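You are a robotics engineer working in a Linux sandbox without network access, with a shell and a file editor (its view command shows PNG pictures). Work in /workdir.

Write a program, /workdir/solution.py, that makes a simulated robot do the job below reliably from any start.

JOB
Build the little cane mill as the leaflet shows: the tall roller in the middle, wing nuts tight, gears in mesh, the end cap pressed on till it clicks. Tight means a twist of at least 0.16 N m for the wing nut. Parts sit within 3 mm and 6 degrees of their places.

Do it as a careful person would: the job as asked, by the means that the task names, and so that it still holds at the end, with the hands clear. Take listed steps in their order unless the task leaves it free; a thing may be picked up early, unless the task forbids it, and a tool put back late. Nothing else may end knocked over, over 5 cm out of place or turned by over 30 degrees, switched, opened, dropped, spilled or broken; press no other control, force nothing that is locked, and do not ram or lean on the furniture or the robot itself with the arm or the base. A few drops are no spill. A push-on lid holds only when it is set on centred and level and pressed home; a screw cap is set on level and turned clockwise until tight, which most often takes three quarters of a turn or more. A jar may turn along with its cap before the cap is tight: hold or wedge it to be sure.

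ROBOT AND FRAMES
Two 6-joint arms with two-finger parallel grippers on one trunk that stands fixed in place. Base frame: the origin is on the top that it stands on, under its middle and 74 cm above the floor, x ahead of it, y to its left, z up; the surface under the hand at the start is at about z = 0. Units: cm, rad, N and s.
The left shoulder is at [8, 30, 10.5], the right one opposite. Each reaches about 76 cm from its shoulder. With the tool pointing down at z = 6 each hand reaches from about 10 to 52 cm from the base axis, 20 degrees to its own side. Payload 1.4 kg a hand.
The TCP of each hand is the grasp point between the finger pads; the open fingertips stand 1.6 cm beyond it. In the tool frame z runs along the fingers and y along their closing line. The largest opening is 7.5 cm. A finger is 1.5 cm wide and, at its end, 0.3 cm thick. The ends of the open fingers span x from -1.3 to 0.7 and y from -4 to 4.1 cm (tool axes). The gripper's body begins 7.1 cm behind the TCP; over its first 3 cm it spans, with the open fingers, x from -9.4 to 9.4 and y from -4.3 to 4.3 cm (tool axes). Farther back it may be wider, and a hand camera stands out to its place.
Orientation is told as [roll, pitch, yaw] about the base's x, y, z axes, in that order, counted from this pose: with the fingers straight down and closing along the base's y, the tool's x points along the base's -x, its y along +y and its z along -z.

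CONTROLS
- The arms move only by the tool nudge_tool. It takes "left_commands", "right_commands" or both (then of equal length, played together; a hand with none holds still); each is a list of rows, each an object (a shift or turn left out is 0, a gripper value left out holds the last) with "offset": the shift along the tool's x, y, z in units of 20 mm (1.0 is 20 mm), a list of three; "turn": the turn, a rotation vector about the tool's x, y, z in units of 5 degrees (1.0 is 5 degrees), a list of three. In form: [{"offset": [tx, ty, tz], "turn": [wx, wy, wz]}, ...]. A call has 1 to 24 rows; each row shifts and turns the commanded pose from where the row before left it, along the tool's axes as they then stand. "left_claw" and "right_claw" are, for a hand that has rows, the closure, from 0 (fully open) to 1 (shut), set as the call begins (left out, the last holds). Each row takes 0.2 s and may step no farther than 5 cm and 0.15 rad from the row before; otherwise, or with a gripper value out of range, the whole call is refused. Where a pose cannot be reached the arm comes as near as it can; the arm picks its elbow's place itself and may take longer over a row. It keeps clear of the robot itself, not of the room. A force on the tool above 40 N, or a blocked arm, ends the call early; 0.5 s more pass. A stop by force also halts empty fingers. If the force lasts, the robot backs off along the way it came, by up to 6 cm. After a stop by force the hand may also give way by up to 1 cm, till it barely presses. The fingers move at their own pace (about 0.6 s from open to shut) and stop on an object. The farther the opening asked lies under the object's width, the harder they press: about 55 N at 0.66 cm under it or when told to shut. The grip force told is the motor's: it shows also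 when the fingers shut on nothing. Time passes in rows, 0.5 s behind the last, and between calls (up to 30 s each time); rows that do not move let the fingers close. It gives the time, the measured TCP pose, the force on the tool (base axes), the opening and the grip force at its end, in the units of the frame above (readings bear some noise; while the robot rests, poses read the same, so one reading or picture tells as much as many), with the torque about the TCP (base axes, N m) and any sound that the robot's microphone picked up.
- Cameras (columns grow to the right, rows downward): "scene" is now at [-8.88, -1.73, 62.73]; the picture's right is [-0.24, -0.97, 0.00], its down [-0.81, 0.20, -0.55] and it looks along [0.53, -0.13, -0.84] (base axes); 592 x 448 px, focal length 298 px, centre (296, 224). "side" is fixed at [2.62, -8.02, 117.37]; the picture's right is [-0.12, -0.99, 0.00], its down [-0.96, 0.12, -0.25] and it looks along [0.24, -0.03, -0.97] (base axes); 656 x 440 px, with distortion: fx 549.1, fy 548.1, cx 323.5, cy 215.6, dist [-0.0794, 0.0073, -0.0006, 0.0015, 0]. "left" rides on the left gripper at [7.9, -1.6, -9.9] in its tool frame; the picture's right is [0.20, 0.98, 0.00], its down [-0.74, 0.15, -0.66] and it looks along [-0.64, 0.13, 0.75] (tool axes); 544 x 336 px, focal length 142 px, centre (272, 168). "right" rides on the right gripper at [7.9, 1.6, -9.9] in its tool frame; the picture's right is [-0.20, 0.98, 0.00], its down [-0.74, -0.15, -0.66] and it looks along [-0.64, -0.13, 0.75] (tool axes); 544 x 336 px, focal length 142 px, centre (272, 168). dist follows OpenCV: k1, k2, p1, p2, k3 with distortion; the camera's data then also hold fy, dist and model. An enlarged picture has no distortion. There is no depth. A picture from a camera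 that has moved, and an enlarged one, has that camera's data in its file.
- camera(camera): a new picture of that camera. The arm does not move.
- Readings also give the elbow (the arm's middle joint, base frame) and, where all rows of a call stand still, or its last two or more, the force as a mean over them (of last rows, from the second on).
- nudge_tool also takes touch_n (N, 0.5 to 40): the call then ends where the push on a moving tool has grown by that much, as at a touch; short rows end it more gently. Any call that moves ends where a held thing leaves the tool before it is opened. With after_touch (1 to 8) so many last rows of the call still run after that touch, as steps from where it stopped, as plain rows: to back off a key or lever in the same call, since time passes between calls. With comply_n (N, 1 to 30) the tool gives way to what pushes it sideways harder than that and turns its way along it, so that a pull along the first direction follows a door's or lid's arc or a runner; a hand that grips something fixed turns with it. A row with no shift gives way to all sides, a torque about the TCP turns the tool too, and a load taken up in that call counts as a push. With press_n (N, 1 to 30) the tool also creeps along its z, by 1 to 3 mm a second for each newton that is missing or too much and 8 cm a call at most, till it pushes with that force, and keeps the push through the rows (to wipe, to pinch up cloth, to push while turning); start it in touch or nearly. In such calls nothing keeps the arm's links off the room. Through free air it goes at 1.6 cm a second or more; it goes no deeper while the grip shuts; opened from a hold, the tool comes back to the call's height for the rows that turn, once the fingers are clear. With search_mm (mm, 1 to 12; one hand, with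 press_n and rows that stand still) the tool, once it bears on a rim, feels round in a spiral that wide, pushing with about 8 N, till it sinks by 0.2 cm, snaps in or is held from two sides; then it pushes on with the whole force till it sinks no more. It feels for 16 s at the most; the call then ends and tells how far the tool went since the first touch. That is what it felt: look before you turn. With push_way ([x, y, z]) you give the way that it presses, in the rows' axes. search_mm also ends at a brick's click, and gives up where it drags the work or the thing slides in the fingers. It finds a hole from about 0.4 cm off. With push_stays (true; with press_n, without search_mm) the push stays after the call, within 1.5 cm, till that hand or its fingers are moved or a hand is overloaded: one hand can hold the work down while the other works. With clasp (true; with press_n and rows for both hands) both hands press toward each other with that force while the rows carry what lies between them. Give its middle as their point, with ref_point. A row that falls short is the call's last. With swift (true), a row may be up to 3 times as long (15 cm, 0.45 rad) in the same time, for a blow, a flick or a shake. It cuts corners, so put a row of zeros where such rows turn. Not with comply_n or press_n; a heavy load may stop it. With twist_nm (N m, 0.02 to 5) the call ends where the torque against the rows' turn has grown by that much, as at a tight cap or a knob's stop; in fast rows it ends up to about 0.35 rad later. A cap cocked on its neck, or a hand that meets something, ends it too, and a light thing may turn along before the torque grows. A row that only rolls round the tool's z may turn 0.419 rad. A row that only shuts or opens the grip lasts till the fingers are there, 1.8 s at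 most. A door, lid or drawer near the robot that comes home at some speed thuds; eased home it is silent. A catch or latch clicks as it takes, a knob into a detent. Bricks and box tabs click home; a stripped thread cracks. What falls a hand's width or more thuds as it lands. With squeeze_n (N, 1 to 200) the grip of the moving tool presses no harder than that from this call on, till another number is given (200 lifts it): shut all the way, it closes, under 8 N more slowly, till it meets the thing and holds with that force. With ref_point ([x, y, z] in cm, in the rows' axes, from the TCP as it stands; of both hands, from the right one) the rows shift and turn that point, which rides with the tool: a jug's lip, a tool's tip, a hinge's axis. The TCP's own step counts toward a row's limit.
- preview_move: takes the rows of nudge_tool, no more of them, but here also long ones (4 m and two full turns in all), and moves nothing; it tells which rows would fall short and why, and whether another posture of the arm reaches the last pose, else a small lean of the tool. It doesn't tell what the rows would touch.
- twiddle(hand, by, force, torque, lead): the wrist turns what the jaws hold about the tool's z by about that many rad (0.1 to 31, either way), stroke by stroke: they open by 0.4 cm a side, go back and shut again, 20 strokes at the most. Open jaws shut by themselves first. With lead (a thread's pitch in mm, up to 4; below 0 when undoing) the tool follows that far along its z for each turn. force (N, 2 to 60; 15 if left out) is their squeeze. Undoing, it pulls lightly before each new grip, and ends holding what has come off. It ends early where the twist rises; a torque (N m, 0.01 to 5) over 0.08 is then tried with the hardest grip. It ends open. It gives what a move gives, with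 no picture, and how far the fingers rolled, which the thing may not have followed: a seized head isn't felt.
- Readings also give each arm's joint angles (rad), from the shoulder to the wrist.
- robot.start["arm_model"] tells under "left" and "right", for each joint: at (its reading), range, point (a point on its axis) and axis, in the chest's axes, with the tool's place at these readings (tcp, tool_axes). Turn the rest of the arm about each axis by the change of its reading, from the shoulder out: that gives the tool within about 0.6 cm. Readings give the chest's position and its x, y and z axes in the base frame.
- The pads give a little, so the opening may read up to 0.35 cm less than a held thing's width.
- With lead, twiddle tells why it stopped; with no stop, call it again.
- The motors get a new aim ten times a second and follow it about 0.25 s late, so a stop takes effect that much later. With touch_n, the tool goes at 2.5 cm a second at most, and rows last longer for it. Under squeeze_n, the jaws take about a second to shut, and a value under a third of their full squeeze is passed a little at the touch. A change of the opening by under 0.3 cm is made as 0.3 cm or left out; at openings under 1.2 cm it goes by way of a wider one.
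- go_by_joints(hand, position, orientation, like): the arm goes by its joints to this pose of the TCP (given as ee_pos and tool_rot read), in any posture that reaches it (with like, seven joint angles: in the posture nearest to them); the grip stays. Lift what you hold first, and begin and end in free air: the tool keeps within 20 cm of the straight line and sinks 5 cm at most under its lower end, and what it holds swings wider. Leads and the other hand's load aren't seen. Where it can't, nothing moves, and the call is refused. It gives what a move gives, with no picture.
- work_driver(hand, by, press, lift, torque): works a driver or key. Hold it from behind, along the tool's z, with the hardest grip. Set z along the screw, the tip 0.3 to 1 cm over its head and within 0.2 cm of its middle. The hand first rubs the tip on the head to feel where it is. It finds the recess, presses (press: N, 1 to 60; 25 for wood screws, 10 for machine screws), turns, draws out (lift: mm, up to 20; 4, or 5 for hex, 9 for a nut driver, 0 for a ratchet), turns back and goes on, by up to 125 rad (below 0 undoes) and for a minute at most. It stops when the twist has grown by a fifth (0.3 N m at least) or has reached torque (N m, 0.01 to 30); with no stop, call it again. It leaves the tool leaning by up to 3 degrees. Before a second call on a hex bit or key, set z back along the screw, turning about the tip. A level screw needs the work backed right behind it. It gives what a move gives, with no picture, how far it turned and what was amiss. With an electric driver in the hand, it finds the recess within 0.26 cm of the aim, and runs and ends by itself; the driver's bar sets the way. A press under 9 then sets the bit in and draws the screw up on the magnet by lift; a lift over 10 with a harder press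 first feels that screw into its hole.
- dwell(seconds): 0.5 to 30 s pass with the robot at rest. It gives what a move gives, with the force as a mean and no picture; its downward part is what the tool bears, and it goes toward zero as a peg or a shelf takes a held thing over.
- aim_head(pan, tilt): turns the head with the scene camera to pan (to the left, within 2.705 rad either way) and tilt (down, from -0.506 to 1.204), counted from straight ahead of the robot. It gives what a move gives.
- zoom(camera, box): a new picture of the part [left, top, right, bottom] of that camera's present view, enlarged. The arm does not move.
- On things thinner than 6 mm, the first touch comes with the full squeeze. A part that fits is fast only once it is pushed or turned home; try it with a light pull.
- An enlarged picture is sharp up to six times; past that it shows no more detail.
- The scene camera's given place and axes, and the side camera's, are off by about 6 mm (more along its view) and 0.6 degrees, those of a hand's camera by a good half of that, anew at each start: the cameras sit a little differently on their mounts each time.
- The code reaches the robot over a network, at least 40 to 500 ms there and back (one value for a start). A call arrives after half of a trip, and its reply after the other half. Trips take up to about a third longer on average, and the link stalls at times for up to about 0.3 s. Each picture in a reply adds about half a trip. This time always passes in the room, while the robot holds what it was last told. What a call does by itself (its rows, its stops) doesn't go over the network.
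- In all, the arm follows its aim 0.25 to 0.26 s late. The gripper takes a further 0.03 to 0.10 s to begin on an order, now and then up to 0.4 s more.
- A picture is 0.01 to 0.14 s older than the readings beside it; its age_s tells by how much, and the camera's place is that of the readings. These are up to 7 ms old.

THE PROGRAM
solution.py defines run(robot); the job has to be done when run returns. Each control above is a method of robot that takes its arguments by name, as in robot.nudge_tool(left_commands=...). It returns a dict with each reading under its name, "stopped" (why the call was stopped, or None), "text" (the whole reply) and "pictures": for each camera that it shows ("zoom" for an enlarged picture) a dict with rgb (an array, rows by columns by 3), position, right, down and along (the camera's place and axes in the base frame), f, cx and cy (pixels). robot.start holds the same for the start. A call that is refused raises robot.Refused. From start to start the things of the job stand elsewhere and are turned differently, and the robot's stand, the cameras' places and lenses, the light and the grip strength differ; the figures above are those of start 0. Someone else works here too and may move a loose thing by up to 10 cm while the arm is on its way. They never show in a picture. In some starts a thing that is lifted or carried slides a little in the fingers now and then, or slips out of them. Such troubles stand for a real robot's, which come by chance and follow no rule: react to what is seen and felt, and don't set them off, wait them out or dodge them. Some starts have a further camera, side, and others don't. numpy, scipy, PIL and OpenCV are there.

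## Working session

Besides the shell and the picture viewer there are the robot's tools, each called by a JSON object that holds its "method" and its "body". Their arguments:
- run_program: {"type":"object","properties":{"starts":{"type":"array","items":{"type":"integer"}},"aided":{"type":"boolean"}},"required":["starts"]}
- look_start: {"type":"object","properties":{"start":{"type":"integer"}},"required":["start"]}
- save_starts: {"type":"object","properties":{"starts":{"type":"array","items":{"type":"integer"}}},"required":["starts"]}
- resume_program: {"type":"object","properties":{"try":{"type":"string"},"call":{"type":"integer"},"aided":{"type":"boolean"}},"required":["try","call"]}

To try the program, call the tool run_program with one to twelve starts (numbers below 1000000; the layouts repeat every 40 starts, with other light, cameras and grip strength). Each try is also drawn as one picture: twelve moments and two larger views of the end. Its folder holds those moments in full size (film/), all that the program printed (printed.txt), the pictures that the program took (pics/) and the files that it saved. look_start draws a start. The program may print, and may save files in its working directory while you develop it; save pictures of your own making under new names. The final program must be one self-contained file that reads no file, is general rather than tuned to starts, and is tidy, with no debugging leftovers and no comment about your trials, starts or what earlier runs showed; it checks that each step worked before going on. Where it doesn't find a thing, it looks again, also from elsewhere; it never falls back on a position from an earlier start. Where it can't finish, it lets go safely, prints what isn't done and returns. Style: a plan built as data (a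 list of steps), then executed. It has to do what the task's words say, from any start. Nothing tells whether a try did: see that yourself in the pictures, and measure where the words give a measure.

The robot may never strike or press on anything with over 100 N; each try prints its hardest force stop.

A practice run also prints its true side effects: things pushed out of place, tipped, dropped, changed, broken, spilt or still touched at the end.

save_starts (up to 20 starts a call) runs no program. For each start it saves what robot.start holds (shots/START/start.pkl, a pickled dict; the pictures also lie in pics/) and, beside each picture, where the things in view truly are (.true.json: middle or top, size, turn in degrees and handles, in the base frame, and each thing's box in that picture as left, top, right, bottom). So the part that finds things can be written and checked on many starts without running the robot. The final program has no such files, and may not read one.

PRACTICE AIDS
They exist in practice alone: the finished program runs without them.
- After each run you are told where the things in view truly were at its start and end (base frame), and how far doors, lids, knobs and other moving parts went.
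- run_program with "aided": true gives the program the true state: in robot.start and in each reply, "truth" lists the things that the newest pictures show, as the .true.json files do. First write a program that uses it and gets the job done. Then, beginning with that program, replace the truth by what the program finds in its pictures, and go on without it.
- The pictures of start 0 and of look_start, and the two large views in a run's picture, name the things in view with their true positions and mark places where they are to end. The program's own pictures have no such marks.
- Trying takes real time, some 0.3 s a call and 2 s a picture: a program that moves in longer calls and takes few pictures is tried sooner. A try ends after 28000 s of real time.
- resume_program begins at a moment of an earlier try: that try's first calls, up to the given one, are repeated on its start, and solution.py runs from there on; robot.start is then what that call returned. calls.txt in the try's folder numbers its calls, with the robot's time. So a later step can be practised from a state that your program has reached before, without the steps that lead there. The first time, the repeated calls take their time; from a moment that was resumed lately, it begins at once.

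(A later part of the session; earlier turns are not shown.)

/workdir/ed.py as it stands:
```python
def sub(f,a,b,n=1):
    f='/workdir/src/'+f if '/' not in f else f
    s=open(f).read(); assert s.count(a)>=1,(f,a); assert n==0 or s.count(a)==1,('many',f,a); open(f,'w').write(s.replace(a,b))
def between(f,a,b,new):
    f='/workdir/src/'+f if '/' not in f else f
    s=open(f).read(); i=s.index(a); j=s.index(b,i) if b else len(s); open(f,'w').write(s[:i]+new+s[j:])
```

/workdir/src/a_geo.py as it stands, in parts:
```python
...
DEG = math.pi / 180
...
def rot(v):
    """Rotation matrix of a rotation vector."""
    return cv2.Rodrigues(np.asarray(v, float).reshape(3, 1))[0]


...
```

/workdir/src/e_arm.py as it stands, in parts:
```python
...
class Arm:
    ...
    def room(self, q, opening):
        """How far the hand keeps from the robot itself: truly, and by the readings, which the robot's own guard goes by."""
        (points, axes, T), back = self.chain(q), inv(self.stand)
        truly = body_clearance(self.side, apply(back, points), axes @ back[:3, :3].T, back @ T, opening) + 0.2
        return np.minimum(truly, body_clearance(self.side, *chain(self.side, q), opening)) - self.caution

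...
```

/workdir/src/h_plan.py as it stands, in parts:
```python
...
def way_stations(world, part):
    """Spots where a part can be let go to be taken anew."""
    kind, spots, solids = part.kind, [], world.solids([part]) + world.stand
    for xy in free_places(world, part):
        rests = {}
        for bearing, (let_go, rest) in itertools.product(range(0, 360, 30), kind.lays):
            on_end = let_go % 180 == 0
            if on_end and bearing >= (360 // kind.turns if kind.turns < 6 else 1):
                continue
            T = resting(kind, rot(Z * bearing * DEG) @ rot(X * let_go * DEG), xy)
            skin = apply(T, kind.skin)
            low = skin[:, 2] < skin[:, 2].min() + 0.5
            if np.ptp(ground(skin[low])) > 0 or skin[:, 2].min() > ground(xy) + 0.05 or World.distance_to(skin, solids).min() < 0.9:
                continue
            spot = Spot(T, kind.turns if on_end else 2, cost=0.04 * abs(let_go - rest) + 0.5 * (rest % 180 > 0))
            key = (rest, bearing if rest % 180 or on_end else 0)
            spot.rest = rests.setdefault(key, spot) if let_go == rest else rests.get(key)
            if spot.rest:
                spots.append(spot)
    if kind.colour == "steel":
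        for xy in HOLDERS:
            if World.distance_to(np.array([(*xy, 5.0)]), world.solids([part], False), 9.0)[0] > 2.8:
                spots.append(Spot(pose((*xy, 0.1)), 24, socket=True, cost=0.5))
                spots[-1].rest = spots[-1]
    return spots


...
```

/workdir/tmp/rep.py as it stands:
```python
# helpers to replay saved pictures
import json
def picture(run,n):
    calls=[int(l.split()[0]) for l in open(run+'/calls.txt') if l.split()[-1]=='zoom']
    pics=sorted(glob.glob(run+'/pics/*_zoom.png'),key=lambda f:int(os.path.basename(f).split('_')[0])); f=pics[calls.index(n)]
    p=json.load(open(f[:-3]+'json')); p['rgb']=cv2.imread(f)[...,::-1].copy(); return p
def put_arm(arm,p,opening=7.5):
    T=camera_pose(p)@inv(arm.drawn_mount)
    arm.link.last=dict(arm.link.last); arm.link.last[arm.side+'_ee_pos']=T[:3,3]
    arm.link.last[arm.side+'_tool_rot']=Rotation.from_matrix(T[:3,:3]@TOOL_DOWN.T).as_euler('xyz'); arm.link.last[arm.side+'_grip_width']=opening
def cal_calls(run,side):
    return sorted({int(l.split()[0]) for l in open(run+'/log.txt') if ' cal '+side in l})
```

```bash
cd /workdir && cat src/d_kit.py
```

```text
# ---------------------------------------------------------------- the kit
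# The world frame has its origin under the middle of the mill's foot, on the board; x points away
# from the spout. A part's frame has its origin at the bottom of its axis and z up, as it is built in.

TABLE = -1.2
BOARD = (-12.45, 20.55, -44.0, 44.0)
SHAFTS, STUDS, HOLDERS = (-5.0, 0.0, 5.0), (-10.8, 10.8), ((14.0, 20.0), (14.0, 29.0), (14.0, 38.0))
STUD_TOP, HUB_FLATS, HEX_PLAY = 12.9, 2.1, 8 * DEG


def at_height(outline, z):
    return [(*p, z) for p in outline]


def foot_shape():
    s = Shape(0.2, COLOURED)
    s.box(-5.8, 5.8, -12.8, 12.8, 0, 1.0, False)
    s.box(-8.5, -5.6, -1.6, 1.6, 0, 1.7, False)
    corners = np.array([(-5.8, -2), (-5.8, -12.8), (5.8, -12.8), (5.8, 12.8), (-5.8, 12.8), (-5.8, 2)])
    for a, b in zip(corners, corners[1:]):
        low, high = np.minimum(a, b) - 0.2, np.maximum(a, b) + 0.2
        s.box(low[0], high[0], low[1], high[1], 0, 2.0, False)
        s.rod((*a, 2.0), (*b, 2.0), 0.2, paint=OUTLINE)
    for y in SHAFTS:
        s.drum(1.7, 1.0, 2.5, (0, y), (False, True), False, 0.12)
        s.circle(0.92, 2.35, (0, y), (1.07, 2.5), 0.12)
    for y in STUDS:
        s.drum(1.3, 1.0, 2.5, (0, y), (False, True), False, 0.12)
        s.drum(0.39, 2.5, STUD_TOP - 0.05, (0, y), (False, False))
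        s.circle(0.3, STUD_TOP, (0, y))
    return s.finish()


def board_shape():
    s, (x0, x1, y0, y1) = Shape(0.5, COLOURED), BOARD
    for inset, z in ((0.22, 0.08), (0.0, -0.28)):
        s.loop(at_height([(x0 + inset, y0 + inset), (x1 - inset, y0 + inset), (x1 - inset, y1 - inset),
                          (x0 + inset, y1 - inset)], z))
    s.step = 0.2
    for at in HOLDERS:
        s.drum(2.2, 0, 2.1, at, (False, True))
        s.circle(0.61, 2.1, at)
    for y in (-8.0, 8.0):
        s.box(12.2, 17.8, y - 0.5, y + 0.5, 0, 0.8, False)
    return s.finish()


def slab_shape(rim=None):
    """The board's body, or only a rim of that width round it."""
    s, (x0, x1, y0, y1) = Shape(), BOARD
    for box in [(x0, x0 + rim, y0, y1), (x1 - rim, x1, y0, y1), (x0, x1, y0, y0 + rim), (x0, x1, y1 - rim, y1)] \
            if rim else [BOARD]:
        s.box(*box, TABLE, -0.1, False)
    return s.finish()


def leaflet_shape():
    s, section = Shape(0.6), [(0, 0), (14.9, 25.7), (19, 0)]
    s.block([(x, -21, z) for x, z in section], [(x, 21, z) for x, z in section], False)
    s.loop([(0, -21, 0.1), (0, 21, 0.1), (14.9, 21, 25.7), (14.9, -21, 25.7)])
    return s.finish()


def heap_shape(radius):
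    s = Shape()
    s.drum(radius, 0, 6.0)
    s.drum(0.65 * radius, 6.0, 11.0)
    return s.finish()


def bush_shape():
    s = Shape(0.08, COLOURED)
    s.drum(0.78, 0, 0.2, rims=(True, False), sides=False)
    s.drum(0.89, 0.11, 1.5)
    s.drum(1.39, 1.5, 2.3)
    s.circle(0.63, 0)
    s.circle(0.77, 2.3)
    s.circle(0.63, 2.13, mouth=(0.77, 2.3))
    return s.finish()


def roller_shape(top, tip=None, flutes=0):
    s = Shape(0.12)
    for at in polygon(2.34, flutes) if flutes else ():
        s.line((*at, 2.0), (*at, 8.5))
    s.drum(0.46, 0, 0.2, rims=(True, False), sides=False)
    s.drum(0.59, 0.13, 2.0)
    s.drum(2.34, 2.0, 8.5)
    s.drum(0.59, 8.5, 9.5)
    s.drum(0.54, 9.5, top - 0.15, rims=(False, False))
    s.drum(0.39, top - 0.2, top, rims=(False, True), sides=False)
    if tip:
        s.drum(0.29, top, tip)
    return s.finish()


def shaft_shape(top):
    """The six-sided upper end of a roller."""
    s = Shape(0.06)
    s.prism(polygon(0.577, 6), 9.5, top - 0.17, False)
    for corner in polygon(0.577, 6):
        s.line((*corner, 9.6), (*corner, top - 0.17))
    s.loop(at_height(polygon(0.577, 6), top - 0.17))
    s.loop(at_height(polygon(0.41, 6), top))
    return s.finish()


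def spacer_shape():
    s = Shape(0.1)
    s.drum(0.9, 0, 7.5)
    for z, depth in ((0, 0.15), (7.5, -0.15)):
        s.circle(0.44, z + depth, mouth=(0.6, z), step=0.05)
    return s.finish()


def bridge_shape():
    s = Shape(0.2, COLOURED)
    s.box(-2.3, 2.3, -12.5, 12.5, 0, 1.0)
    for y in SHAFTS + STUDS:
        s.circle(0.61 if y in SHAFTS else 0.4, 1.0, (0, y), step=0.1)
    return s.finish()


def nut_shape():
    s = Shape(0.06, COLOURED)
    s.drum(0.9, 0, 1.1)
    s.circle(0.42, 1.1)
    s.circle(0.42, 0)
    wing = [(0.7, 0.15), (1.35, 0.4), (2.08, 1.2), (2.07, 1.92), (1.59, 2.1), (0.67, 1.06)]
    for k in (1, -1):
        s.block([(k * x, -0.17, z) for x, z in wing], [(k * x, 0.17, z) for x, z in wing])
    return s.finish()


def gear_shape():
    s = Shape(0.1)
    s.drum(2.1, 0, 1.2, rims=(False, False), sides=False)
    s.drum(1.19, 1.2, 2.37, rims=(False, True))
    tooth = [(2.05, -0.275), (2.5, -0.235), (2.85, -0.085), (2.85, 0.085), (2.5, 0.235), (2.05, 0.275)]
    for k in range(12):
        low, high = (apply(spin(k * 30 * DEG), at_height(tooth, z)) for z in (0, 1.2))
        s.block(low, high, False)
        for i in range(5):
            s.line(low[i], low[i + 1])
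            s.line(high[i], high[i + 1])
        s.line(low[2], high[2])
        s.line(low[3], high[3])
        s.line(high[5], apply(spin(30 * DEG), high[0]))
    s.step = 0.04
    s.loop(at_height(polygon(0.612, 6), 2.4))
    s.loop(at_height(polygon(0.612, 6), 0))
    return s.finish()


def crank_shape():
    s = Shape(0.15, COLOURED)
    s.box(0.9, 13.9, -0.75, 0.75, 0.4, 1.2)
    s.drum(1.1, 1.2, 6.5, (13.3, 0))
    s.drum(0.78, 6.5, 7.0, (13.3, 0), (False, True), False)
    s.step = 0.07
    s.drum(1.2, 0, 1.6)
    s.loop(at_height(polygon(0.612, 6, 30 * DEG), 1.6))
    return s.finish()


def cap_shape():
    s = Shape(0.07, COLOURED)
    s.drum(1.1, 0, 1.21)
    s.drum(0.79, 1.2, 1.5, rims=(False, True), sides=False)
    s.circle(0.43, 0)
    return s.finish()


def plain_shape(*drums):
    s = Shape(0.3)
    for r, z0, z1 in drums:
        s.drum(r, z0, z1)
    return s.finish()


@dataclass
class Hold:
    """Where a part may be gripped: a point, the width there and the closing lines' headings (degrees)."""
    point: tuple
    width: float
    headings: tuple = (0,)
    cost: float = 0.0


@dataclass(eq=False)
class Kind:
    """A kind of part. It looks the same after 1/turns of a turn round its axis (24: it is round).
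    It may be found at these tilts, and be laid down at the first tilt of a pair to rest at the second."""
    name: str
    count: int
    colour: str
    shape: Shape
    turns: int
    holds: list
    tilts: tuple
    lays: tuple = ((0, 0),)
    solid: Shape = None
    pattern: Shape = None
    weight: float = 0.0
    centre: tuple = (0, 0, 0.5)

    def __post_init__(self):
        self.solid, self.pattern = self.solid or self.shape, self.pattern or self.shape
        self.middle = self.shape.centre
        skin = np.vstack([self.solid.samples[:, :3]] + [self._skin(rod) for rod in self.solid.rods])
        self.skin = skin[np.unique(np.round(skin / 0.35), axis=0, return_index=True)[1]]

    @staticmethod
    def _skin(rod):
        rings = np.linspace(0, rod[6], max(2, round(rod[6] / 0.7)))
        return np.array([(*(rod[:2] + p), rod[2] + z) for z in rings for p in polygon(rod[7], round(6 + 6 * rod[7]))])


def along_axis(width, heights, cost=0.0):
    return [Hold((0, 0, z), width, cost=cost) for z in heights]


def roller_kind(name, count, top, tip, shaft_holds):
    holds = [Hold((0, 0, z), 4.65, cost=0.15 * abs(z - 5.4)) for z in (4.2, 5.4, 6.6, 7.7)]
    return Kind(name, count, "steel", roller_shape(top, tip), 24, holds + along_axis(1.1, shaft_holds, 2.0),
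                (0, 90, 101, 80), ((90, 90),), pattern=roller_shape(top, tip, 12), weight=4.7, centre=(0, 0, 5.4))


BUSH = Kind("bush", 3, "bronze", bush_shape(), 24, along_axis(2.8, [1.9]) + along_axis(1.8, [0.6], 0.3), (0, 180, 72, 90, 35),
            ((0, 0), (15, 0), (72, 72), (88, 72), (102, 72), (180, 180)))
SIDE_ROLLER = roller_kind("side roller", 2, 11.8, None, [10.6])
KING_ROLLER = roller_kind("king roller", 1, 14.2, 15.1, [10.8, 12.4])
SPACER = Kind("spacer", 2, "grey", spacer_shape(), 24, along_axis(1.8, [3.8, 5.0, 6.2]), (0, 90), ((0, 0), (90, 90)))
BRIDGE = Kind("bridge", 1, "red", bridge_shape(), 2,
              [Hold((0, y, 0.5), 4.6, cost=0.15 * abs(y)) for y in (-4, -2.5, -1, 1, 2.5, 4)], (0,), weight=3.0)
NUT = Kind("wing nut", 2, "bronze", nut_shape(), 2,
           [Hold((0, 0, 0.7), 1.8, (90,)), Hold((0, 0, 1.55), 4.15, (0,), 0.6), Hold((0, 0, 1.55), 4.05, (-16, 16), 3.0),
            Hold((1.6, 0, 1.5), 0.35, (90, 270), 0.5)],
           (0, 25, 48, 90, 125, 180), ((0, 0), (15, 0), (28, 0), (40, 0), (90, 90)))
GEAR = Kind("gear", 3, "black", gear_shape(), 6, [Hold((0, 0, 2.0), 2.35, (30,))], (0, 16, 180, 145),
            solid=plain_shape((2.85, 0, 1.2), (1.2, 1.2, 2.4)))
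CRANK = Kind("crank", 1, "red", crank_shape(), 1,
             [Hold((x, 0, 0.8), 1.5, (90, 270), 0.25 * (x - 2.2)) for x in (2.2, 3.0, 4.2, 6.0)], (0,))
CAP = Kind("end cap", 1, "yellow", cap_shape(), 24, along_axis(2.2, [0.5, 0.9]), (0, 180, 90, 45),
           ((0, 0), (20, 0), (90, 90), (78, 90), (102, 90), (180, 180)))
KINDS = [BRIDGE, CRANK, GEAR, BUSH, NUT, CAP, KING_ROLLER, SIDE_ROLLER, SPACER]

FOOT_SHAPE, BOARD_SHAPE, LEAFLET_SHAPE = foot_shape(), board_shape(), leaflet_shape()
SLAB_SHAPE, RIM_SHAPE = slab_shape(), slab_shape(0.45)
SHAFT_SHAPES = {SIDE_ROLLER.name: shaft_shape(11.8), KING_ROLLER.name: shaft_shape(14.2)}


def ground(pts):
    """The height of the foot's tray, the board or the table under points."""
    x0, x1, y0, y1 = BOARD
    x, y = pts[..., 0], pts[..., 1]
    return np.where((x > x0) & (x < x1) & (y > y0) & (y < y1), 1.0 * ((abs(x) < 5.8) & (abs(y) < 12.8)), TABLE)


def ground_distance(pts):
    x0, x1, y0, y1 = BOARD
    x, y, z = pts[..., 0], pts[..., 1], pts[..., 2]
    beyond = np.maximum(np.maximum(x0 - x, x - x1), np.maximum(y0 - y, y - y1))
    to_board = np.where(beyond > 0, np.hypot(beyond, np.maximum(z, 0)), z)
    return np.minimum(to_board, z - TABLE)


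def resting(kind, R, xy):
    """The pose of a part with that orientation and its middle over xy, let down on the board or table."""
    T = pose(np.array([xy[0], xy[1], 0.0]) - R @ kind.middle, R)
    skin = apply(T, kind.skin)
    return shifted(T, Z * (ground(skin) - skin[:, 2]).max())
```

```bash
cd /workdir && cat src/c_fit.py; cat harness.py; cat tmp/off.py; cat lg.sh
```

```text
# ---------------------------------------------------------------- fitting shapes to pictures


class View:
    """A picture with the pose C of its camera, and what may hide things in it: (shape, pose) pairs."""

    def __init__(self, picture, C, camera="", covers=(), grey=None):
        self.rgb = np.ascontiguousarray(picture["rgb"][..., :3])
        self.f, self.centre = picture["f"], np.array([picture["cx"], picture["cy"]]) - 0.5
        self.C, self.camera, self.covers = C, camera, list(covers)
        self.size = np.array(self.rgb.shape[1::-1])
        self.grey, self._levels = grey, {}

    def level(self, blur):
        """Brightness and two colour differences, smoothed."""
        if blur not in self._levels:
            mix = np.array([[0.33, 0.4, 0.27], [0.6, -0.6, 0.0], [0.25, 0.35, -0.6]], np.float32)
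            self._levels[blur] = cv2.GaussianBlur(self.rgb.astype(np.float32) @ mix.T, (0, 0), blur)
        return self._levels[blur]

    def pixels(self, seen):
        """Pixels of points given in the camera's frame."""
        return self.f * seen[..., :2] / np.maximum(seen[..., 2:], 0.5) + self.centre

    def project(self, pts):
        return self.pixels(apply(inv(self.C), pts))

    def scale(self, point):
        """Pixels to the cm at a point."""
        return self.f / max(apply(inv(self.C), point)[2], 1.0)

    def inside(self, uv, margin=3):
        return ((uv > margin) & (uv < self.size - 1 - margin)).all(-1)


def camera_pose(picture):
    R = np.column_stack([picture["right"], picture["down"], picture["along"]])
    left, _, right = np.linalg.svd(R)
    return pose(picture["position"], left @ right)


def covered(pts, eye, covers, grow=0.05):
    """Which world points the (shape, pose) pairs hide from the eye."""
    hidden = np.zeros(len(pts), bool)
    if not len(pts):
        return hidden
    way = eye - pts
    square = (way * way).sum(1)
    for shape, T in covers:
        off = apply(T, shape.centre) - pts
        t = np.clip((off * way).sum(1) / square, 0, 1)
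        near = ~hidden & (np.linalg.norm(off - t[:, None] * way, axis=1) < shape.radius + 0.3)
        if near.any():
            lift = pts[near] + way[near] * (0.25 / np.sqrt(square[near]))[:, None]
            hidden[near] = shape.crossed(apply(inv(T), lift), way[near] @ T[:3, :3], grow)
    return hidden


class Unknown:
    """A pose to be found: a first guess, and how far it may shift (cm) and turn (degrees)."""

    def __init__(self, T, shift, turn, axes=None, about=None):
        self.guess, self.T, self.x = T, T, np.zeros(6)
        axes = np.eye(3) if axes is None else axes
        self.about = T[:3, 3] if about is None else np.asarray(about, float)
        self.spread = np.zeros((6, 6))
        self.spread[:3, :3] = axes * shift
        self.spread[3:, 3:] = axes * np.multiply(turn, DEG)

    def at(self, x):
        d = self.spread @ x
        return shifted(turned(self.guess, d[3:], self.about), d[:3])


class Sighting:
    """A shape in a view. Its pose and the camera's are chains of fixed and unknown poses."""

    def __init__(self, view, shape, links, camera=None, covers=(), most=450, weight=1.0, pitch=2.5):
        self.view, self.shape, self.links = view, shape, links
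        self.camera = camera or [view.C]
        self.covers, self.most, self.weight, self.pitch, self.length = list(covers), most, weight, pitch, 0.0

    @staticmethod
    def _product(links):
        T = np.eye(4)
        for link in links:
            T = T @ (link.T if isinstance(link, Unknown) else link)
        return T

    def relative(self):
        return inv(self._product(self.camera)) @ self._product(self.links)

    def trace(self, hide=True):
        """The visible edge points in the camera's frame, their pixels, normals and paints."""
        view, C, T = self.view, self._product(self.camera), self._product(self.links)
        M = inv(C) @ T
        eye = inv(M)[:3, 3]
        spacing = self.shape.step * view.f / max(np.linalg.norm(eye - self.shape.centre), 5)
        thin = max(1, int(self.pitch / spacing))
        pts, dirs, paints = self.shape.edges_from(eye, thin)
        seen, dirs = apply(M, pts), dirs @ M[:3, :3].T
        uv = view.pixels(seen)
        along = dirs[:, :2] - seen[:, :2] * dirs[:, 2:] / np.maximum(seen[:, 2:], 0.5)
        length = np.linalg.norm(along, axis=1)
        keep = np.flatnonzero((seen[:, 2] > 2) & view.inside(uv) & (length > 0.2))
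        if hide:
            keep = keep[~covered(apply(T, pts[keep]), C[:3, 3], self.covers)]
            keep = keep[~covered(apply(view.C, seen[keep]), view.C[:3, 3], view.covers, 0.15)]
        self.length = length[keep].clip(0, 1).sum() * thin * self.shape.step
        if len(keep) > self.most:
            keep = keep[np.linspace(0, len(keep) - 1, self.most).astype(int)]
        along = along[keep] / length[keep, None]
        return seen[keep], uv[keep], np.column_stack([-along[:, 1], along[:, 0]]), paints[keep]


PROFILE = 14


def edge_profiles(view, uv, normals, paints, pitch):
    """How strong an edge of the right direction is at each step along the normals, from 0 to 1."""
    image = view.level(0.7 if pitch < 1.3 else 1.2 if pitch < 2.6 else 2.4)
    steps = np.arange(-PROFILE - 1, PROFILE + 2) * pitch
    along = np.column_stack([normals[:, 1], -normals[:, 0]]) * max(1.6, pitch)
    at = uv[:, None, None] + along[:, None, None] * np.array([-1, 0, 1])[:, None, None]
    at = (at + normals[:, None, None] * steps[:, None]).reshape(len(uv), -1, 2).astype(np.float32)
    strip = cv2.remap(image, at, None, cv2.INTER_LINEAR, borderMode=cv2.BORDER_REPLICATE)
    strip = strip.reshape(len(uv), 3, -1, 3)
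    light = strip[:, 1, 1:-1, 0]
    strip = strip * CHANNEL_WEIGHTS[paints][:, None, None]
    across = np.linalg.norm((strip[:, :, 2:] - strip[:, :, :-2]).mean(1), axis=-1) / (2 * min(pitch, 1.5))
    askew = np.linalg.norm(strip[:, 2, 1:-1] - strip[:, 0, 1:-1], axis=-1) / (2 * max(1.6, pitch))
    clutter = ndimage.uniform_filter1d(askew, 7, axis=1)
    clean = np.maximum(across - 0.7 * askew, 0)
    return across, clean / (clean + 1.5 + 0.02 * light + 1.5 * clutter)


def edge_peaks(across, strength):
    """Sub-step places of the edges along each profile, and their strengths (0 where there is none)."""
    low, mid, high = across[:, :-2], across[:, 1:-1], across[:, 2:]
    peak = (mid >= low) & (mid > high)
    bend = np.where(peak, low - 2 * mid + high, -1) - 1e-6
    places = np.arange(-PROFILE + 1, PROFILE) + np.where(peak, 0.5 * (low - high) / bend, 0)
    nearby = ndimage.maximum_filter1d(mid, 9, axis=1) + 1e-6
    return places, np.where(peak, strength[:, 1:-1] ** 2 * np.sqrt(mid / nearby), 0)


class Fit:
    """Moves the unknown poses till the shapes' edges lie on those of the pictures."""

    def __init__(self, sightings, unknowns):
        self.sightings, self.unknowns = sightings, unknowns
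        self.x = np.concatenate([unknown.x for unknown in unknowns])
        self.cov = np.eye(len(self.x))
        self.rng = np.random.default_rng(0)
        self.support, self.counts = [0.0] * len(sightings), [0] * len(sightings)

    def _set(self, x):
        for i, unknown in enumerate(self.unknowns):
            unknown.x = x[6 * i:6 * i + 6]
            unknown.T = unknown.at(unknown.x)

    def _twists(self):
        """For each sighting, how its shape moves in the camera's frame with each parameter."""
        now = [inv(s.relative()) for s in self.sightings]
        twists = np.zeros((len(now), 6, len(self.x)))
        for k in range(len(self.x)):
            self._set(self.x + 1e-4 * (np.arange(len(self.x)) == k))
            for i, s in enumerate(self.sightings):
                D = s.relative() @ now[i]
                twists[i, :, k] = D[0, 3], D[1, 3], D[2, 3], D[2, 1], D[0, 2], D[1, 0]
        self._set(self.x)
        return twists * 1e4

    def _measure(self, spread):
        """Edge profiles of all sightings, wide enough for that covariance, and their Jacobians."""
        rows = []
        for i, (s, twist) in enumerate(zip(self.sightings, self._twists())):
            seen, uv, normals, paints = s.trace()
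            self.counts[i] = len(uv)
            if not len(uv):
                continue
            push = np.column_stack([normals, -(normals * seen[:, :2]).sum(1) / seen[:, 2]]) * s.view.f / seen[:, 2:]
            J = np.hstack([push, cross(seen, push)]) @ twist
            reach = 2.5 * np.sqrt(((J @ spread) * J).sum(1).mean())
            pitch = float(np.clip(reach / PROFILE, 0.8, 8))
            places, power = edge_peaks(*edge_profiles(s.view, uv, normals, paints, pitch))
            rows.append((J / pitch, places, power, np.full(len(uv), s.weight), np.full(len(uv), i)))
        return [np.concatenate(column) for column in zip(*rows)] if rows else None

    def _search(self, J, places, power, weight, spread):
        """The best step among random ones, drawn ever closer round the best so far."""
        few = slice(None, None, max(1, len(J) // 500))
        field = np.pad(ndimage.gaussian_filter1d(power[few], 0.9, axis=1) * 2.25, ((0, 0), (1, 1)))
        field = (np.minimum(field, 0.6) * weight[few, None]).astype(np.float32)
        Jf, base = J[few].astype(np.float32), np.arange(len(field))[:, None] * field.shape[1]
        root = np.linalg.cholesky(spread + 1e-9 * np.eye(len(spread)))

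        def merit(steps):
            index = np.clip(Jf @ steps.T.astype(np.float32) + PROFILE + 0.5, 0, field.shape[1] - 1).astype(np.int32)
            return field.ravel()[base + index].sum(0) - 0.002 * len(field) * ((self.x + steps) ** 2).sum(1)

        pool = np.vstack([0 * self.x, self.rng.standard_normal((1500, len(self.x))) @ root.T])
        for scale, kept in ((0.5, 40), (0.3, 20), (0.2, 12), (0.1, 6)):
            best = pool[np.argsort(-merit(pool))[:kept]]
            noise = self.rng.standard_normal((kept * (700 // kept), len(self.x))) @ root.T
            pool = np.vstack([best, np.repeat(best, 700 // kept, 0) + scale * noise])
        return pool[np.argmax(merit(pool))]

    def _settle(self, J, places, power, weight, step, widths):
        for width in widths:
            pull = power * np.exp(-0.5 * ((places - (J @ step)[:, None]) / width) ** 2)
            target = places[np.arange(len(J)), pull.argmax(1)]
            w = weight * pull.max(1) / (pull.max(1) + 0.15) / (2.5 * width) ** 2
            H = J.T @ (J * w[:, None]) + np.eye(len(step))
            step = np.linalg.solve(H, J.T @ (w * target) - self.x)
        self.cov = np.linalg.inv(H)
        return step

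    def run(self, scales=(1.0, 0.35, 0.0)):
        """One round for each scale of the search (in units of the first guess's spread; 0: none)."""
        for scale in scales:
            spread = scale ** 2 * np.eye(len(self.x))
            measured = self._measure(spread)
            if measured is None:
                break
            J, places, power, weight, owner = measured
            step = self._search(J, places, power, weight, spread) if scale else 0 * self.x
            step = self._settle(J, places, power, weight, step, (1.6, 1.2, 1.2, 0.9, 0.9, 0.9))
            self.x = self.x + step
            self._set(self.x)
            hits = (np.sqrt(power) * np.exp(-0.5 * ((places - (J @ step)[:, None]) / 1.2) ** 2)).max(1)
            self.support = [hits[owner == i].mean() if n else 0.0 for i, n in enumerate(self.counts)]
        return self

    def hunt(self, scales, tries, enough=1.0):
        """Run from ever new starts, round the first guess and round the best fit so far, and keep the best."""
        first, best = self.x, (-np.inf,)
        for attempt in range(tries):
            jump = self.rng.standard_normal(len(first)) * scales[0]
            self.x = first + 0.8 * jump * bool(attempt) if attempt % 2 == 0 else best[1] + 0.4 * jump
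            self._set(self.x)
            self.run(scales)
            merit = self.score - 0.002 * (self.x ** 2).sum()
            if merit > best[0]:
                best = (merit, self.x, self.cov, self.support, list(self.counts))
            if best[0] > enough:
                break
        _, self.x, self.cov, self.support, self.counts = best
        self._set(self.x)
        return self

    def score_of(self, sightings):
        """The share of their edges that the pictures bear out."""
        counts = [count * (s in sightings) for s, count in zip(self.sightings, self.counts)]
        return float(np.dot(self.support, counts) / max(sum(counts), 1))

    @property
    def score(self):
        return self.score_of(self.sightings)

    def doubt(self, unknown):
        """The covariance of an unknown's shift and turn."""
        i = 6 * self.unknowns.index(unknown)
        return unknown.spread @ self.cov[i:i + 6, i:i + 6] @ unknown.spread.T

# ======== dev harness
import os, pickle, sys, time, traceback, io
np.set_printoptions(precision=2, suppress=True, linewidth=200)
_D = dict(n=0, t0=time.time(), img=0, robot=None)
def say(*a):
    with open('log.txt', 'a') as f: print('%4d %4.0f' % (_D['n'], time.time() - _D['t0']), *a, file=f)
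def show(tag, fit):
    os.makedirs('dbg', exist_ok=True); views = []
    for s in fit.sightings:
        if s.view not in views: views.append(s.view)
    ims = []
    for v in views:
        im = v.rgb[..., ::-1].copy()
        for s in fit.sightings:
            if s.view is v:
                for p in s.trace()[1]: cv2.circle(im, tuple((p * 16).astype(int)), 9, (0, 255, 0), -1, cv2.LINE_AA, 4)
        ims.append(cv2.copyMakeBorder(im, 0, 448 - im.shape[0], 0, 0, 0))
    cv2.imwrite('dbg/%04d_%s.jpg' % (_D['n'], tag), np.hstack(ims), [1, 90])
_NAMED = lambda: {**{'K' + k.name: k for k in KINDS}, **{'S' + s.name: s for s in PLAN}, **{n: v for n, v in globals().items() if n.endswith('_SHAPE') or isinstance(v, type) and v.__module__ == Shape.__module__}}
class _P(pickle.Pickler):
    def persistent_id(s, o):
        if isinstance(o, _Robot): return 'robot'
        return s.names.get(id(o))
class _U(pickle.Unpickler):
    def persistent_load(s, n): return _D['robot'] if n == 'robot' else _NAMED()[n]
def checkpoint(b, tag, *args):
    os.makedirs('ck', exist_ok=True)
    with open('ck/%04d.pkl' % _D['n'], 'wb') as f:
        p = _P(f); p.names = {id(v): n for n, v in _NAMED().items()}; p.dump((b, tag, args, None))
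    say('CK', tag, *[a.name for a in args if isinstance(a, Step)])
def restore(path):
    b, tag, args, parts = _U(open(path, 'rb')).load()
    b.link.clicks = getattr(b.link, 'clicks', 0); b.link.last = _D['robot'].start; _D['n'] = int(os.path.basename(path)[:4])
    for a in b.world.arms.values(): a.caution = getattr(a, 'caution', 0.0)
    return b, args
def extra(r): return ' / '.join(l for l in r['text'].splitlines() if not l.startswith(('time_s', 'left_', 'right_', 'chest', 'head', 'left joints', 'right joints')))[:500]
def truths(*names):
    if not _D['robot'].start.get('truth'): return ''
    r = _D['robot'].camera(camera='scene')
    return [(t['centre'], t['yaw'], t['tilt']) for t in r.get('truth', []) if any(n in t['name'] for n in names)]
def snap(b, tag, camera, point, height):
    os.makedirs('dbg', exist_ok=True); cv2.imwrite('dbg/%04d_%s.jpg' % (_D['n'], tag), b.eyes.shoot(camera, np.array(point, float), height).rgb[..., ::-1])
class _Robot:
    def __init__(s, r): s.r, s.start, s.Refused = r, r.start, r.Refused
    def __getattr__(s, name):
        f = getattr(s.r, name)
        def call(**k):
            r = f(**k); _D['n'] += 1; _D['last'] = r
            if r.get('truth'): _D['truth'] = r['truth']
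            if name not in ('zoom', 'camera'):
                with open('moves.txt', 'a') as o: print(_D['n'], name, {a: (len(v) if 'commands' in a else v) for a, v in k.items()}, '|', extra(r), file=o)
            return r
        return call
_run = run
def run(robot):
    _D['robot'] = robot = _Robot(robot); _D['t0'] = time.time()
    try: experiment(robot)
    except Exception: say(traceback.format_exc())
    say('END')
def experiment(robot): _run(robot)
def go_on(b): b.work(); b.withdraw()
# load the dev build offline and restore a checkpoint without a robot
import sys,os,pickle
sys.path.insert(0,'/workdir')
import glob
exec(compile(''.join(open(f).read() for f in sorted(glob.glob('/workdir/src/*.py')))+open('/workdir/harness.py').read(),'sol','exec'))
say=lambda *a: print(*a)
def peek(path):
    _D['robot']=None
    b, tag, args, parts = _U(open(path,'rb')).load()
    b.world.board=b.world.bystanders[0]; b.world.leads=getattr(b.world,"leads",[])
    for a in b.world.arms.values(): a.caution=getattr(a,'caution',0.0)
    return b,args
#!/bin/bash
# lg.sh run [from] [all]
d=$(ls -d /workdir/runs/$1* | tail -1)
if [ -n "$3" ]; then f='^ *File\|^    [ a-z~^]'; else f='^ *File\|^    [ a-z~^]\| held \| sight \| cal \|settled\|lifted\| CK over\| CK lined'; fi
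awk -v n=${2:-0} '$1+0>=n || $1+0==0' $d/log.txt | grep -v "$f" | cut -c1-${W:-260}
```

```bash
cd /workdir && cat tmp/ev.py; cat tmp/pl3.py; cat tmp/why.py; ls tmp/worlds | head -50; ls runs | tail -30
```

```text
exec(open('tmp/off.py').read()); exec(open('tmp/rep.py').read())
EV=[('044_start183',225,'right',3.3,3.6),('044_start178',209,'left',3.3,3.6),('044_start178',743,'right',3.1,6.0),('044_start175',927,'right',2.3,5.8),('044_start195',161,'right',0.6,4.6)]
for run,n,side,dz,op in EV:
    run='runs/'+run; ck=[c for c in sorted(glob.glob(run+'/ck/*')) if int(c[-8:-4])<=n][-1]
    b,_=peek(ck); arm=b.world.arms[side]; p=picture(run,n-2); put_arm(arm,p,op); arm.bias=np.eye(4)
    out=[]
    for d in (0,dz,4.0):
        T=arm.read()@pose(Z*d); q=joints_for(side,T)[0][None]
        (points, axes, T), back = arm.chain(q), inv(arm.stand)
        out.append('read %.2f true %.2f'%(body_clearance(side,*chain(side,q),op)[0], body_clearance(side, apply(back, points), axes @ back[:3, :3].T, back @ T, op)[0]))
    print(run,side,out)
OK,BAD=pickle.load(open('tmp/self.pkl','rb'))
for A in (OK,BAD):
    m=np.array([body_clearance('right',*chain('right',a[None,:6]),a[6])[0] for a in A[::max(1,len(A)//1500)]]); print(len(A),np.percentile(m,[1,5,25,50,75,95,99,100]))
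# plan all steps offline on stored worlds: files as arguments
exec(open('tmp/off.py').read())
say=checkpoint=lambda *a:None
class Done(Exception): pass
def lean(T): return '%.0f%s'%(angle_between(T[:3,2],-Z)/DEG,'b' if T[2,0]<0 else 't')
def mock(b,out):
    w=b.world
    def pick_up(route):
        arm,p=route.arm,route.part; p.T=route.start; arm.held,arm.in_hand,arm.held_width=p,inv(route.grip),route.width; p.home=p.T
        out.append('%s:%s%.1f t%.0f w%.1f %s'%(p.kind.name,arm.side[0],route.cost,p.tilt/DEG,route.width,lean(route.start@route.grip))); b.worst=max(b.worst,route.cost); return True
    def set_down(arm,spot,T): arm.held.T=spot.rest.T; arm.held=None; out.append('>%s%s%s'%(lean(T@inv(arm.in_hand)),'H' if spot.socket else '',spot.rest.T[:2,3].round(0)))
    def put_in(arm,seat,*a,**k):
        out.append('>'+lean(seat@inv(arm.in_hand))); arm.held.T=arm.held.seat=b.seat_of(b.step); arm.held=None; raise Done
    b.pick_up,b.set_down,b.put_in=pick_up,set_down,put_in
    def shove(parts):
        options = [o for part in parts if part.kind.shape.radius < 4.5 for o in shoves(w, part)]
        if not options: raise Trouble('no shove')
        e, arm, part, start, move = max(options, key=lambda o: o[0]); out.append('SHOVE %s %s e%.1f %s of %d'%(arm.side[0], move.round(1), e, lean(start), len(options)))
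        part.T = resting(part.kind, part.T[:3,:3], part.middle + move - 0.8*unit(move))
    b.shove=shove
    for n in ('travel','sight_held','check_grip','rise','park'): setattr(b,n,lambda *a,**k:None)
    b.eyes.find_turn=lambda part,shape,period: 0.0 if part.kind is GEAR else 0.4
def plan(f):
    b,_=peek(f); w=b.world; out=[]; mock(b,out); t=time.time(); lines=[]
    for step in PLAN:
        b.step=step; b.worst=0; del out[:]
        if step.skill=='tighten': continue
        if not w.loose(step.kind): w.parts.append(Part(step.kind,b.seat_of(step),b.seat_of(step))); continue
        try: getattr(b,step.skill)(step)
        except Done: pass
        except Trouble as e:
            p=w.loose(step.kind)[0]; out.append('FAIL %s %s'%(e,[(q.middle.round(1),round(q.tilt/DEG)) for q in w.loose(step.kind)])); p.T=p.seat=b.seat_of(step); b.worst=99
            for a in w.arms.values(): a.held=None
        if b.worst>4.5 or len(out)>2: lines.append('   '+step.name+': '+' '.join(out))
    print(f,inv(w.stand[0][1])[:2,3].round(0),'%.0fs'%(time.time()-t),*lines,sep='\n' if 0 else ' \n'[:1]) if not lines else print(f,inv(w.stand[0][1])[:2,3].round(0),'%.0fs\n'%(time.time()-t)+'\n'.join(lines),flush=True)
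if __name__=='__main__':
    for f in sys.argv[1:]: plan(f)
# why a loose part can't be taken: why.py world kindname [before-step-index]
exec(open('tmp/off.py').read())
def why(w,p,spot,side):
    g=grips_of(p.kind); arm=w.arms[side]; places=spot.poses(); tools=(places[:,None]@g.poses).reshape(-1,4,4)
    W=np.tile(g.widths,len(places)); lean=np.degrees(np.arccos(-tools[:,2,2]))
    al=np.flatnonzero((tools[:,2,2]<.2)&(abs(tools[:,2,1])<.6))
    def show(tag): print('   ',side,tag,len(al),{float(x):(int((W[al]==x).sum()),int(lean[al][W[al]==x].min()),int(lean[al][W[al]==x].max())) for x in np.unique(W[al])})
    S=[pose(Z*h)@tools for h,_ in spot.way]+[tools@pose(-Z*APPROACH)]
    for k,T in enumerate(S): al=al[arm.joints(T[al])[1]>.07]
    show('ik')
    sols=[('ground',[])]+[('fix%d'%i,[f]) for i,f in enumerate(w.bystanders+[(FOOT_SHAPE,w.mill)])]+[(q.kind.name+str(q.middle.round()),[(q.kind.solid,q.T)]) for q in w.parts if q is not p]+[('self',None)]
    for tag,sol in sols:
        n0=len(al)
        for T in S:
            gp=np.zeros(len(al))
            for x in np.unique(W[al]):
                m=W[al]==x; o=round(x+LEAST_PLAY,1); gp[m]=w.clearance(T[al[m]],hand_balls(side,o),sol) if sol is not None else w.arm_clearance(arm,arm.joints(T[al[m]])[0],o,[p])
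            al=al[gp>.1]
        if len(al)<n0: show(tag)
if __name__=='__main__':
  for f,name in zip(sys.argv[1::2],sys.argv[2::2]):
    b,_=peek(f); w=b.world
    for s in PLAN:
        if s.kind.name==name: break
        if w.loose(s.kind) and s.skill!='tighten': p=w.loose(s.kind)[0]; p.T=p.seat=b.seat_of(s)
    for p in w.loose(s.kind):
        pass
        p.T=levelled(p.kind,p.T); print(f,name,p.middle,'axis',p.T[:3,2],'leaflet',w.bystanders[1][1][:2,3],'%.0f'%(heading(w.bystanders[1][1][:3,0])/DEG),'stand',w.stand[0][1][:2,3])
        for side in w.arms: why(w,p,Spot(p.T,p.kind.turns),side)
106.pkl
110.pkl
117.pkl
44.pkl
45.pkl
46.pkl
51.pkl
53.pkl
56.pkl
58.pkl
65.pkl
74.pkl
78.pkl
80.pkl
81.pkl
82.pkl
83.pkl
89.pkl
036_start20
037_start20
038_start20
039_start20
040_start20
041_start106
041_start110
041_start117
041_start80
041_start81
041_start82
041_start83
041_start89
042_start124
042_start125
042_start126
042_start131
042_start133
042_start135
042_start138
042_start158
043_start20
044_start166
044_start171
044_start173
044_start175
044_start178
044_start183
044_start194
044_start195
```

```bash
cd /workdir && export OMP_NUM_THREADS=1 OPENBLAS_NUM_THREADS=1 && python3 - <<'E'
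from ed import *
sub('src/e_arm.py', "back @ T, opening) + 0.2\n", "back @ T, opening) - 0.25\n")
E
for r in 044_start166 044_start171 044_start173 044_start175 044_start178 044_start183 044_start194 044_start195; do grep -m1 'CK step' runs/$r/log.txt | awk -v r=$r '{printf "runs/%s/ck/%04d.pkl\n", r, $1}'; done > tmp/ck44.txt; cat tmp/ck44.txt; (head -4 tmp/ck44.txt | xargs python3 tmp/pl3.py > tmp/a.txt 2>&1 &) ; tail -4 tmp/ck44.txt | xargs timeout 560 python3 tmp/pl3.py > tmp/b.txt 2>&1; cat tmp/a.txt tmp/b.txt
```

```text
runs/044_start166/ck/0098.pkl
runs/044_start171/ck/0111.pkl
runs/044_start173/ck/0118.pkl
runs/044_start175/ck/0105.pkl
runs/044_start178/ck/0099.pkl
runs/044_start183/ck/0102.pkl
runs/044_start194/ck/0098.pkl
runs/044_start195/ck/0106.pkl
runs/044_start166/ck/0098.pkl [ 33. -22.] 249s
   put in the right bush: bush:l6.9 t0 w2.8 20b >20b[-16.  20.] bush:r2.1 t0 w2.8 10b >10b
   put in the left bush: bush:r7.6 t75 w2.8 35b >40t[ -8. -30.] bush:r2.1 t0 w2.8 10b >10b
   put in the tall roller: bridge:r3.4 t0 w4.6 0b >0t[-16.  20.] king roller:r2.2 t90 w4.7 52b >40t
   put in the right roller: side roller:r6.2 t0 w1.1 50b >50b
   put on the bridge: bridge:r5.8 t0 w4.6 15b >15b
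   start the right wing nut: wing nut:r7.7 t47 w0.3 27b >20t[-18.  22.] wing nut:r2.0 t0 w4.2 20b >20b
   start the left wing nut: SHOVE r [-2.9 -5.   0. ] e1.3 20b of 10 wing nut:r14.6 t126 w4.2 2t >35b[-0. 37.] wing nut:l6.0 t90 w4.2 40t >50b
runs/044_start171/ck/0111.pkl [ 33. -13.] 118s
   put in the left bush: bush:l16.2 t180 w1.8 40b >38t[ 2. 35.] bush:r3.2 t72 w2.8 53b >20t
   put in the right roller: side roller:l4.6 t0 w1.1 40t >40t
   start the left wing nut: wing nut:r11.6 t5 w4.0 12t >10t[ -4. -32.] wing nut:r2.1 t0 w4.2 20b >20b
   put on the crank: crank:r8.7 t1 w1.5 11b >10b[ -1. -30.] crank:r2.6 t0 w1.5 20b >20b
runs/044_start173/ck/0118.pkl [ 33. -22.] 90s
   put in the right roller: side roller:r7.6 t0 w1.1 60b >60b
   put in the left roller: side roller:l8.3 t90 w4.7 41t >60b
   start the left wing nut: wing nut:r12.3 t93 w4.0 13t >53b[-4. 32.] wing nut:r2.0 t0 w4.2 20b >20b
runs/044_start178/ck/0099.pkl [33. -2.] 193s
   put in the right bush: bush:l8.0 t74 w2.8 24t >50b[-18.  -6.] bush:r2.1 t0 w2.8 10b >10b
   put in the left bush: bush:r16.0 t180 w1.8 40b >38t[ -3. -39.] bush:r7.6 t72 w2.8 32t >40b[-18.  10.] bush:l2.1 t0 w2.8 10b >10b
   put in the tall roller: side roller:l3.1 t0 w4.7 20b >20bH[14. 38.] king roller:l8.6 t102 w4.7 30b >20b[-18.  18.] king roller:r1.8 t90 w4.7 50b >40t
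   start the left wing nut: wing nut:r8.0 t3 w1.8 3b >0t[-18.  -6.] wing nut:l1.9 t0 w4.2 20b >20b
runs/044_start183/ck/0102.pkl [ 32. -13.] 141s
   put in the right bush: bush:l8.0 t71 w2.8 24t >50b[-18.  12.] bush:r2.1 t0 w2.8 10b >10b
   put in the left bush: bush:r16.1 t180 w1.8 30t >48b[-0. 39.] bush:l7.4 t72 w2.8 32t >40b[-18.   4.] bush:r2.1 t0 w2.8 10b >10b
   start the left wing nut: wing nut:r8.9 t1 w0.3 16b >15b[ -4. -38.] wing nut:r2.1 t0 w4.2 20b >20b
runs/044_start194/ck/0098.pkl [28. -7.] 126s
   start the right wing nut: wing nut:l8.3 t2 w0.3 34b >35b[-18.  -2.] wing nut:r2.1 t0 w4.2 20b >20b
   start the left wing nut: SHOVE r [1.7 2.9 0. ] e0.6 0t of 4 SHOVE r [0.  3.3 0. ] e-0.1 0t of 2 SHOVE r [0.  3.3 0. ] e-0.2 0t of 1 FAIL no shove [(array([-14.3, -27.9,  -0.3]), 95)]
runs/044_start195/ck/0106.pkl [28. -7.] 48s
   put in the left bush: bush:l15.6 t180 w1.8 30t >48b[-16.   7.] bush:r7.6 t72 w2.8 42b >30t[ -4. -38.] bush:r2.2 t0 w2.8 10b >10b
   start the left wing nut: wing nut:l5.2 t0 w0.3 40b >40b
```

```bash
cd /workdir && export OMP_NUM_THREADS=1 OPENBLAS_NUM_THREADS=1 && python3 - <<'E'
from ed import *
sub('src/h_plan.py', """        for bearing, (let_go, rest) in itertools.product(range(0, 360, 30), kind.lays):
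""", """        for bearing, (let_go, rest, *roll) in itertools.product(range(0, 360, 30), kind.lays):
""")
sub('src/h_plan.py', "rot(X * let_go * DEG), xy)", "rot(X * let_go * DEG) @ rot(Z * sum(roll) * DEG), xy)")
sub('src/h_plan.py', "key = (rest, bearing if rest % 180 or on_end else 0)", "key = (rest, bearing if rest % 180 or on_end else 0, *roll)")
sub('src/d_kit.py', "(40, 0), (90, 90)))", "(40, 0), (90, 90, 19), (90, 90, -19)))")
sub('src/d_kit.py', "and be laid down at the first tilt of a pair to rest at the second.", "and be laid down at one tilt to rest at a second, rolled by a third angle.")
E
python3 tmp/why.py runs/044_start194/ck/0098.pkl "wing nut"; timeout 500 python3 tmp/pl3.py runs/044_start194/ck/0098.pkl runs/044_start173/ck/0118.pkl
```

```text
runs/044_start194/ck/0098.pkl wing nut [-15.51 -35.03  -0.31] axis [-0.99  0.12 -0.08] leaflet [21.36 -0.01] -0 stand [-28.28   7.06]
    left ik 0 {}
    right ik 207 {4.05: (75, 3, 70), 4.15: (132, 19, 61)}
    right ground 29 {4.05: (29, 3, 34)}
    right end cap[ -6. -40.   1.] 27 {4.05: (27, 3, 34)}
    right self 11 {4.05: (11, 3, 15)}
runs/044_start194/ck/0098.pkl wing nut [-14.38 -13.51  -0.27] axis [-0.04  0.    1.  ] leaflet [21.36 -0.01] -0 stand [-28.28   7.06]
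    left ik 235 {0.35: (44, 13, 88), 1.8: (64, 13, 88), 4.05: (65, 12, 87), 4.15: (62, 16, 91)}
    left ground 38 {0.35: (9, 18, 43), 4.05: (20, 12, 47), 4.15: (9, 21, 46)}
    left fix3 35 {0.35: (6, 18, 33), 4.05: (20, 12, 47), 4.15: (9, 21, 46)}
    left self 2 {0.35: (2, 28, 33)}
    right ik 442 {0.35: (67, 2, 101), 1.8: (101, 2, 101), 4.05: (118, 2, 88), 4.15: (156, 2, 78)}
    right ground 68 {0.35: (27, 2, 41), 4.05: (31, 2, 37), 4.15: (10, 6, 36)}
    right bridge[ 0.  0. 11.] 66 {0.35: (27, 2, 41), 4.05: (29, 2, 37), 4.15: (10, 6, 36)}
    right self 0 {}
runs/044_start194/ck/0098.pkl [28. -7.] 118s
   start the right wing nut: wing nut:l8.3 t2 w0.3 34b >35b[-18.  -2.] wing nut:r2.1 t0 w4.2 20b >20b
   start the left wing nut: wing nut:r22.2 t95 w4.0 6b >3t[  3. -33.] wing nut:r12.0 t90 w4.0 30t >60b
runs/044_start173/ck/0118.pkl [ 33. -22.] 110s
   put in the right roller: side roller:r7.6 t0 w1.1 60b >60b
   put in the left roller: side roller:l8.3 t90 w4.7 41t >60b
   start the left wing nut: wing nut:r12.3 t93 w4.0 13t >53b[-4. 32.] wing nut:r2.0 t0 w4.2 20b >20b
```

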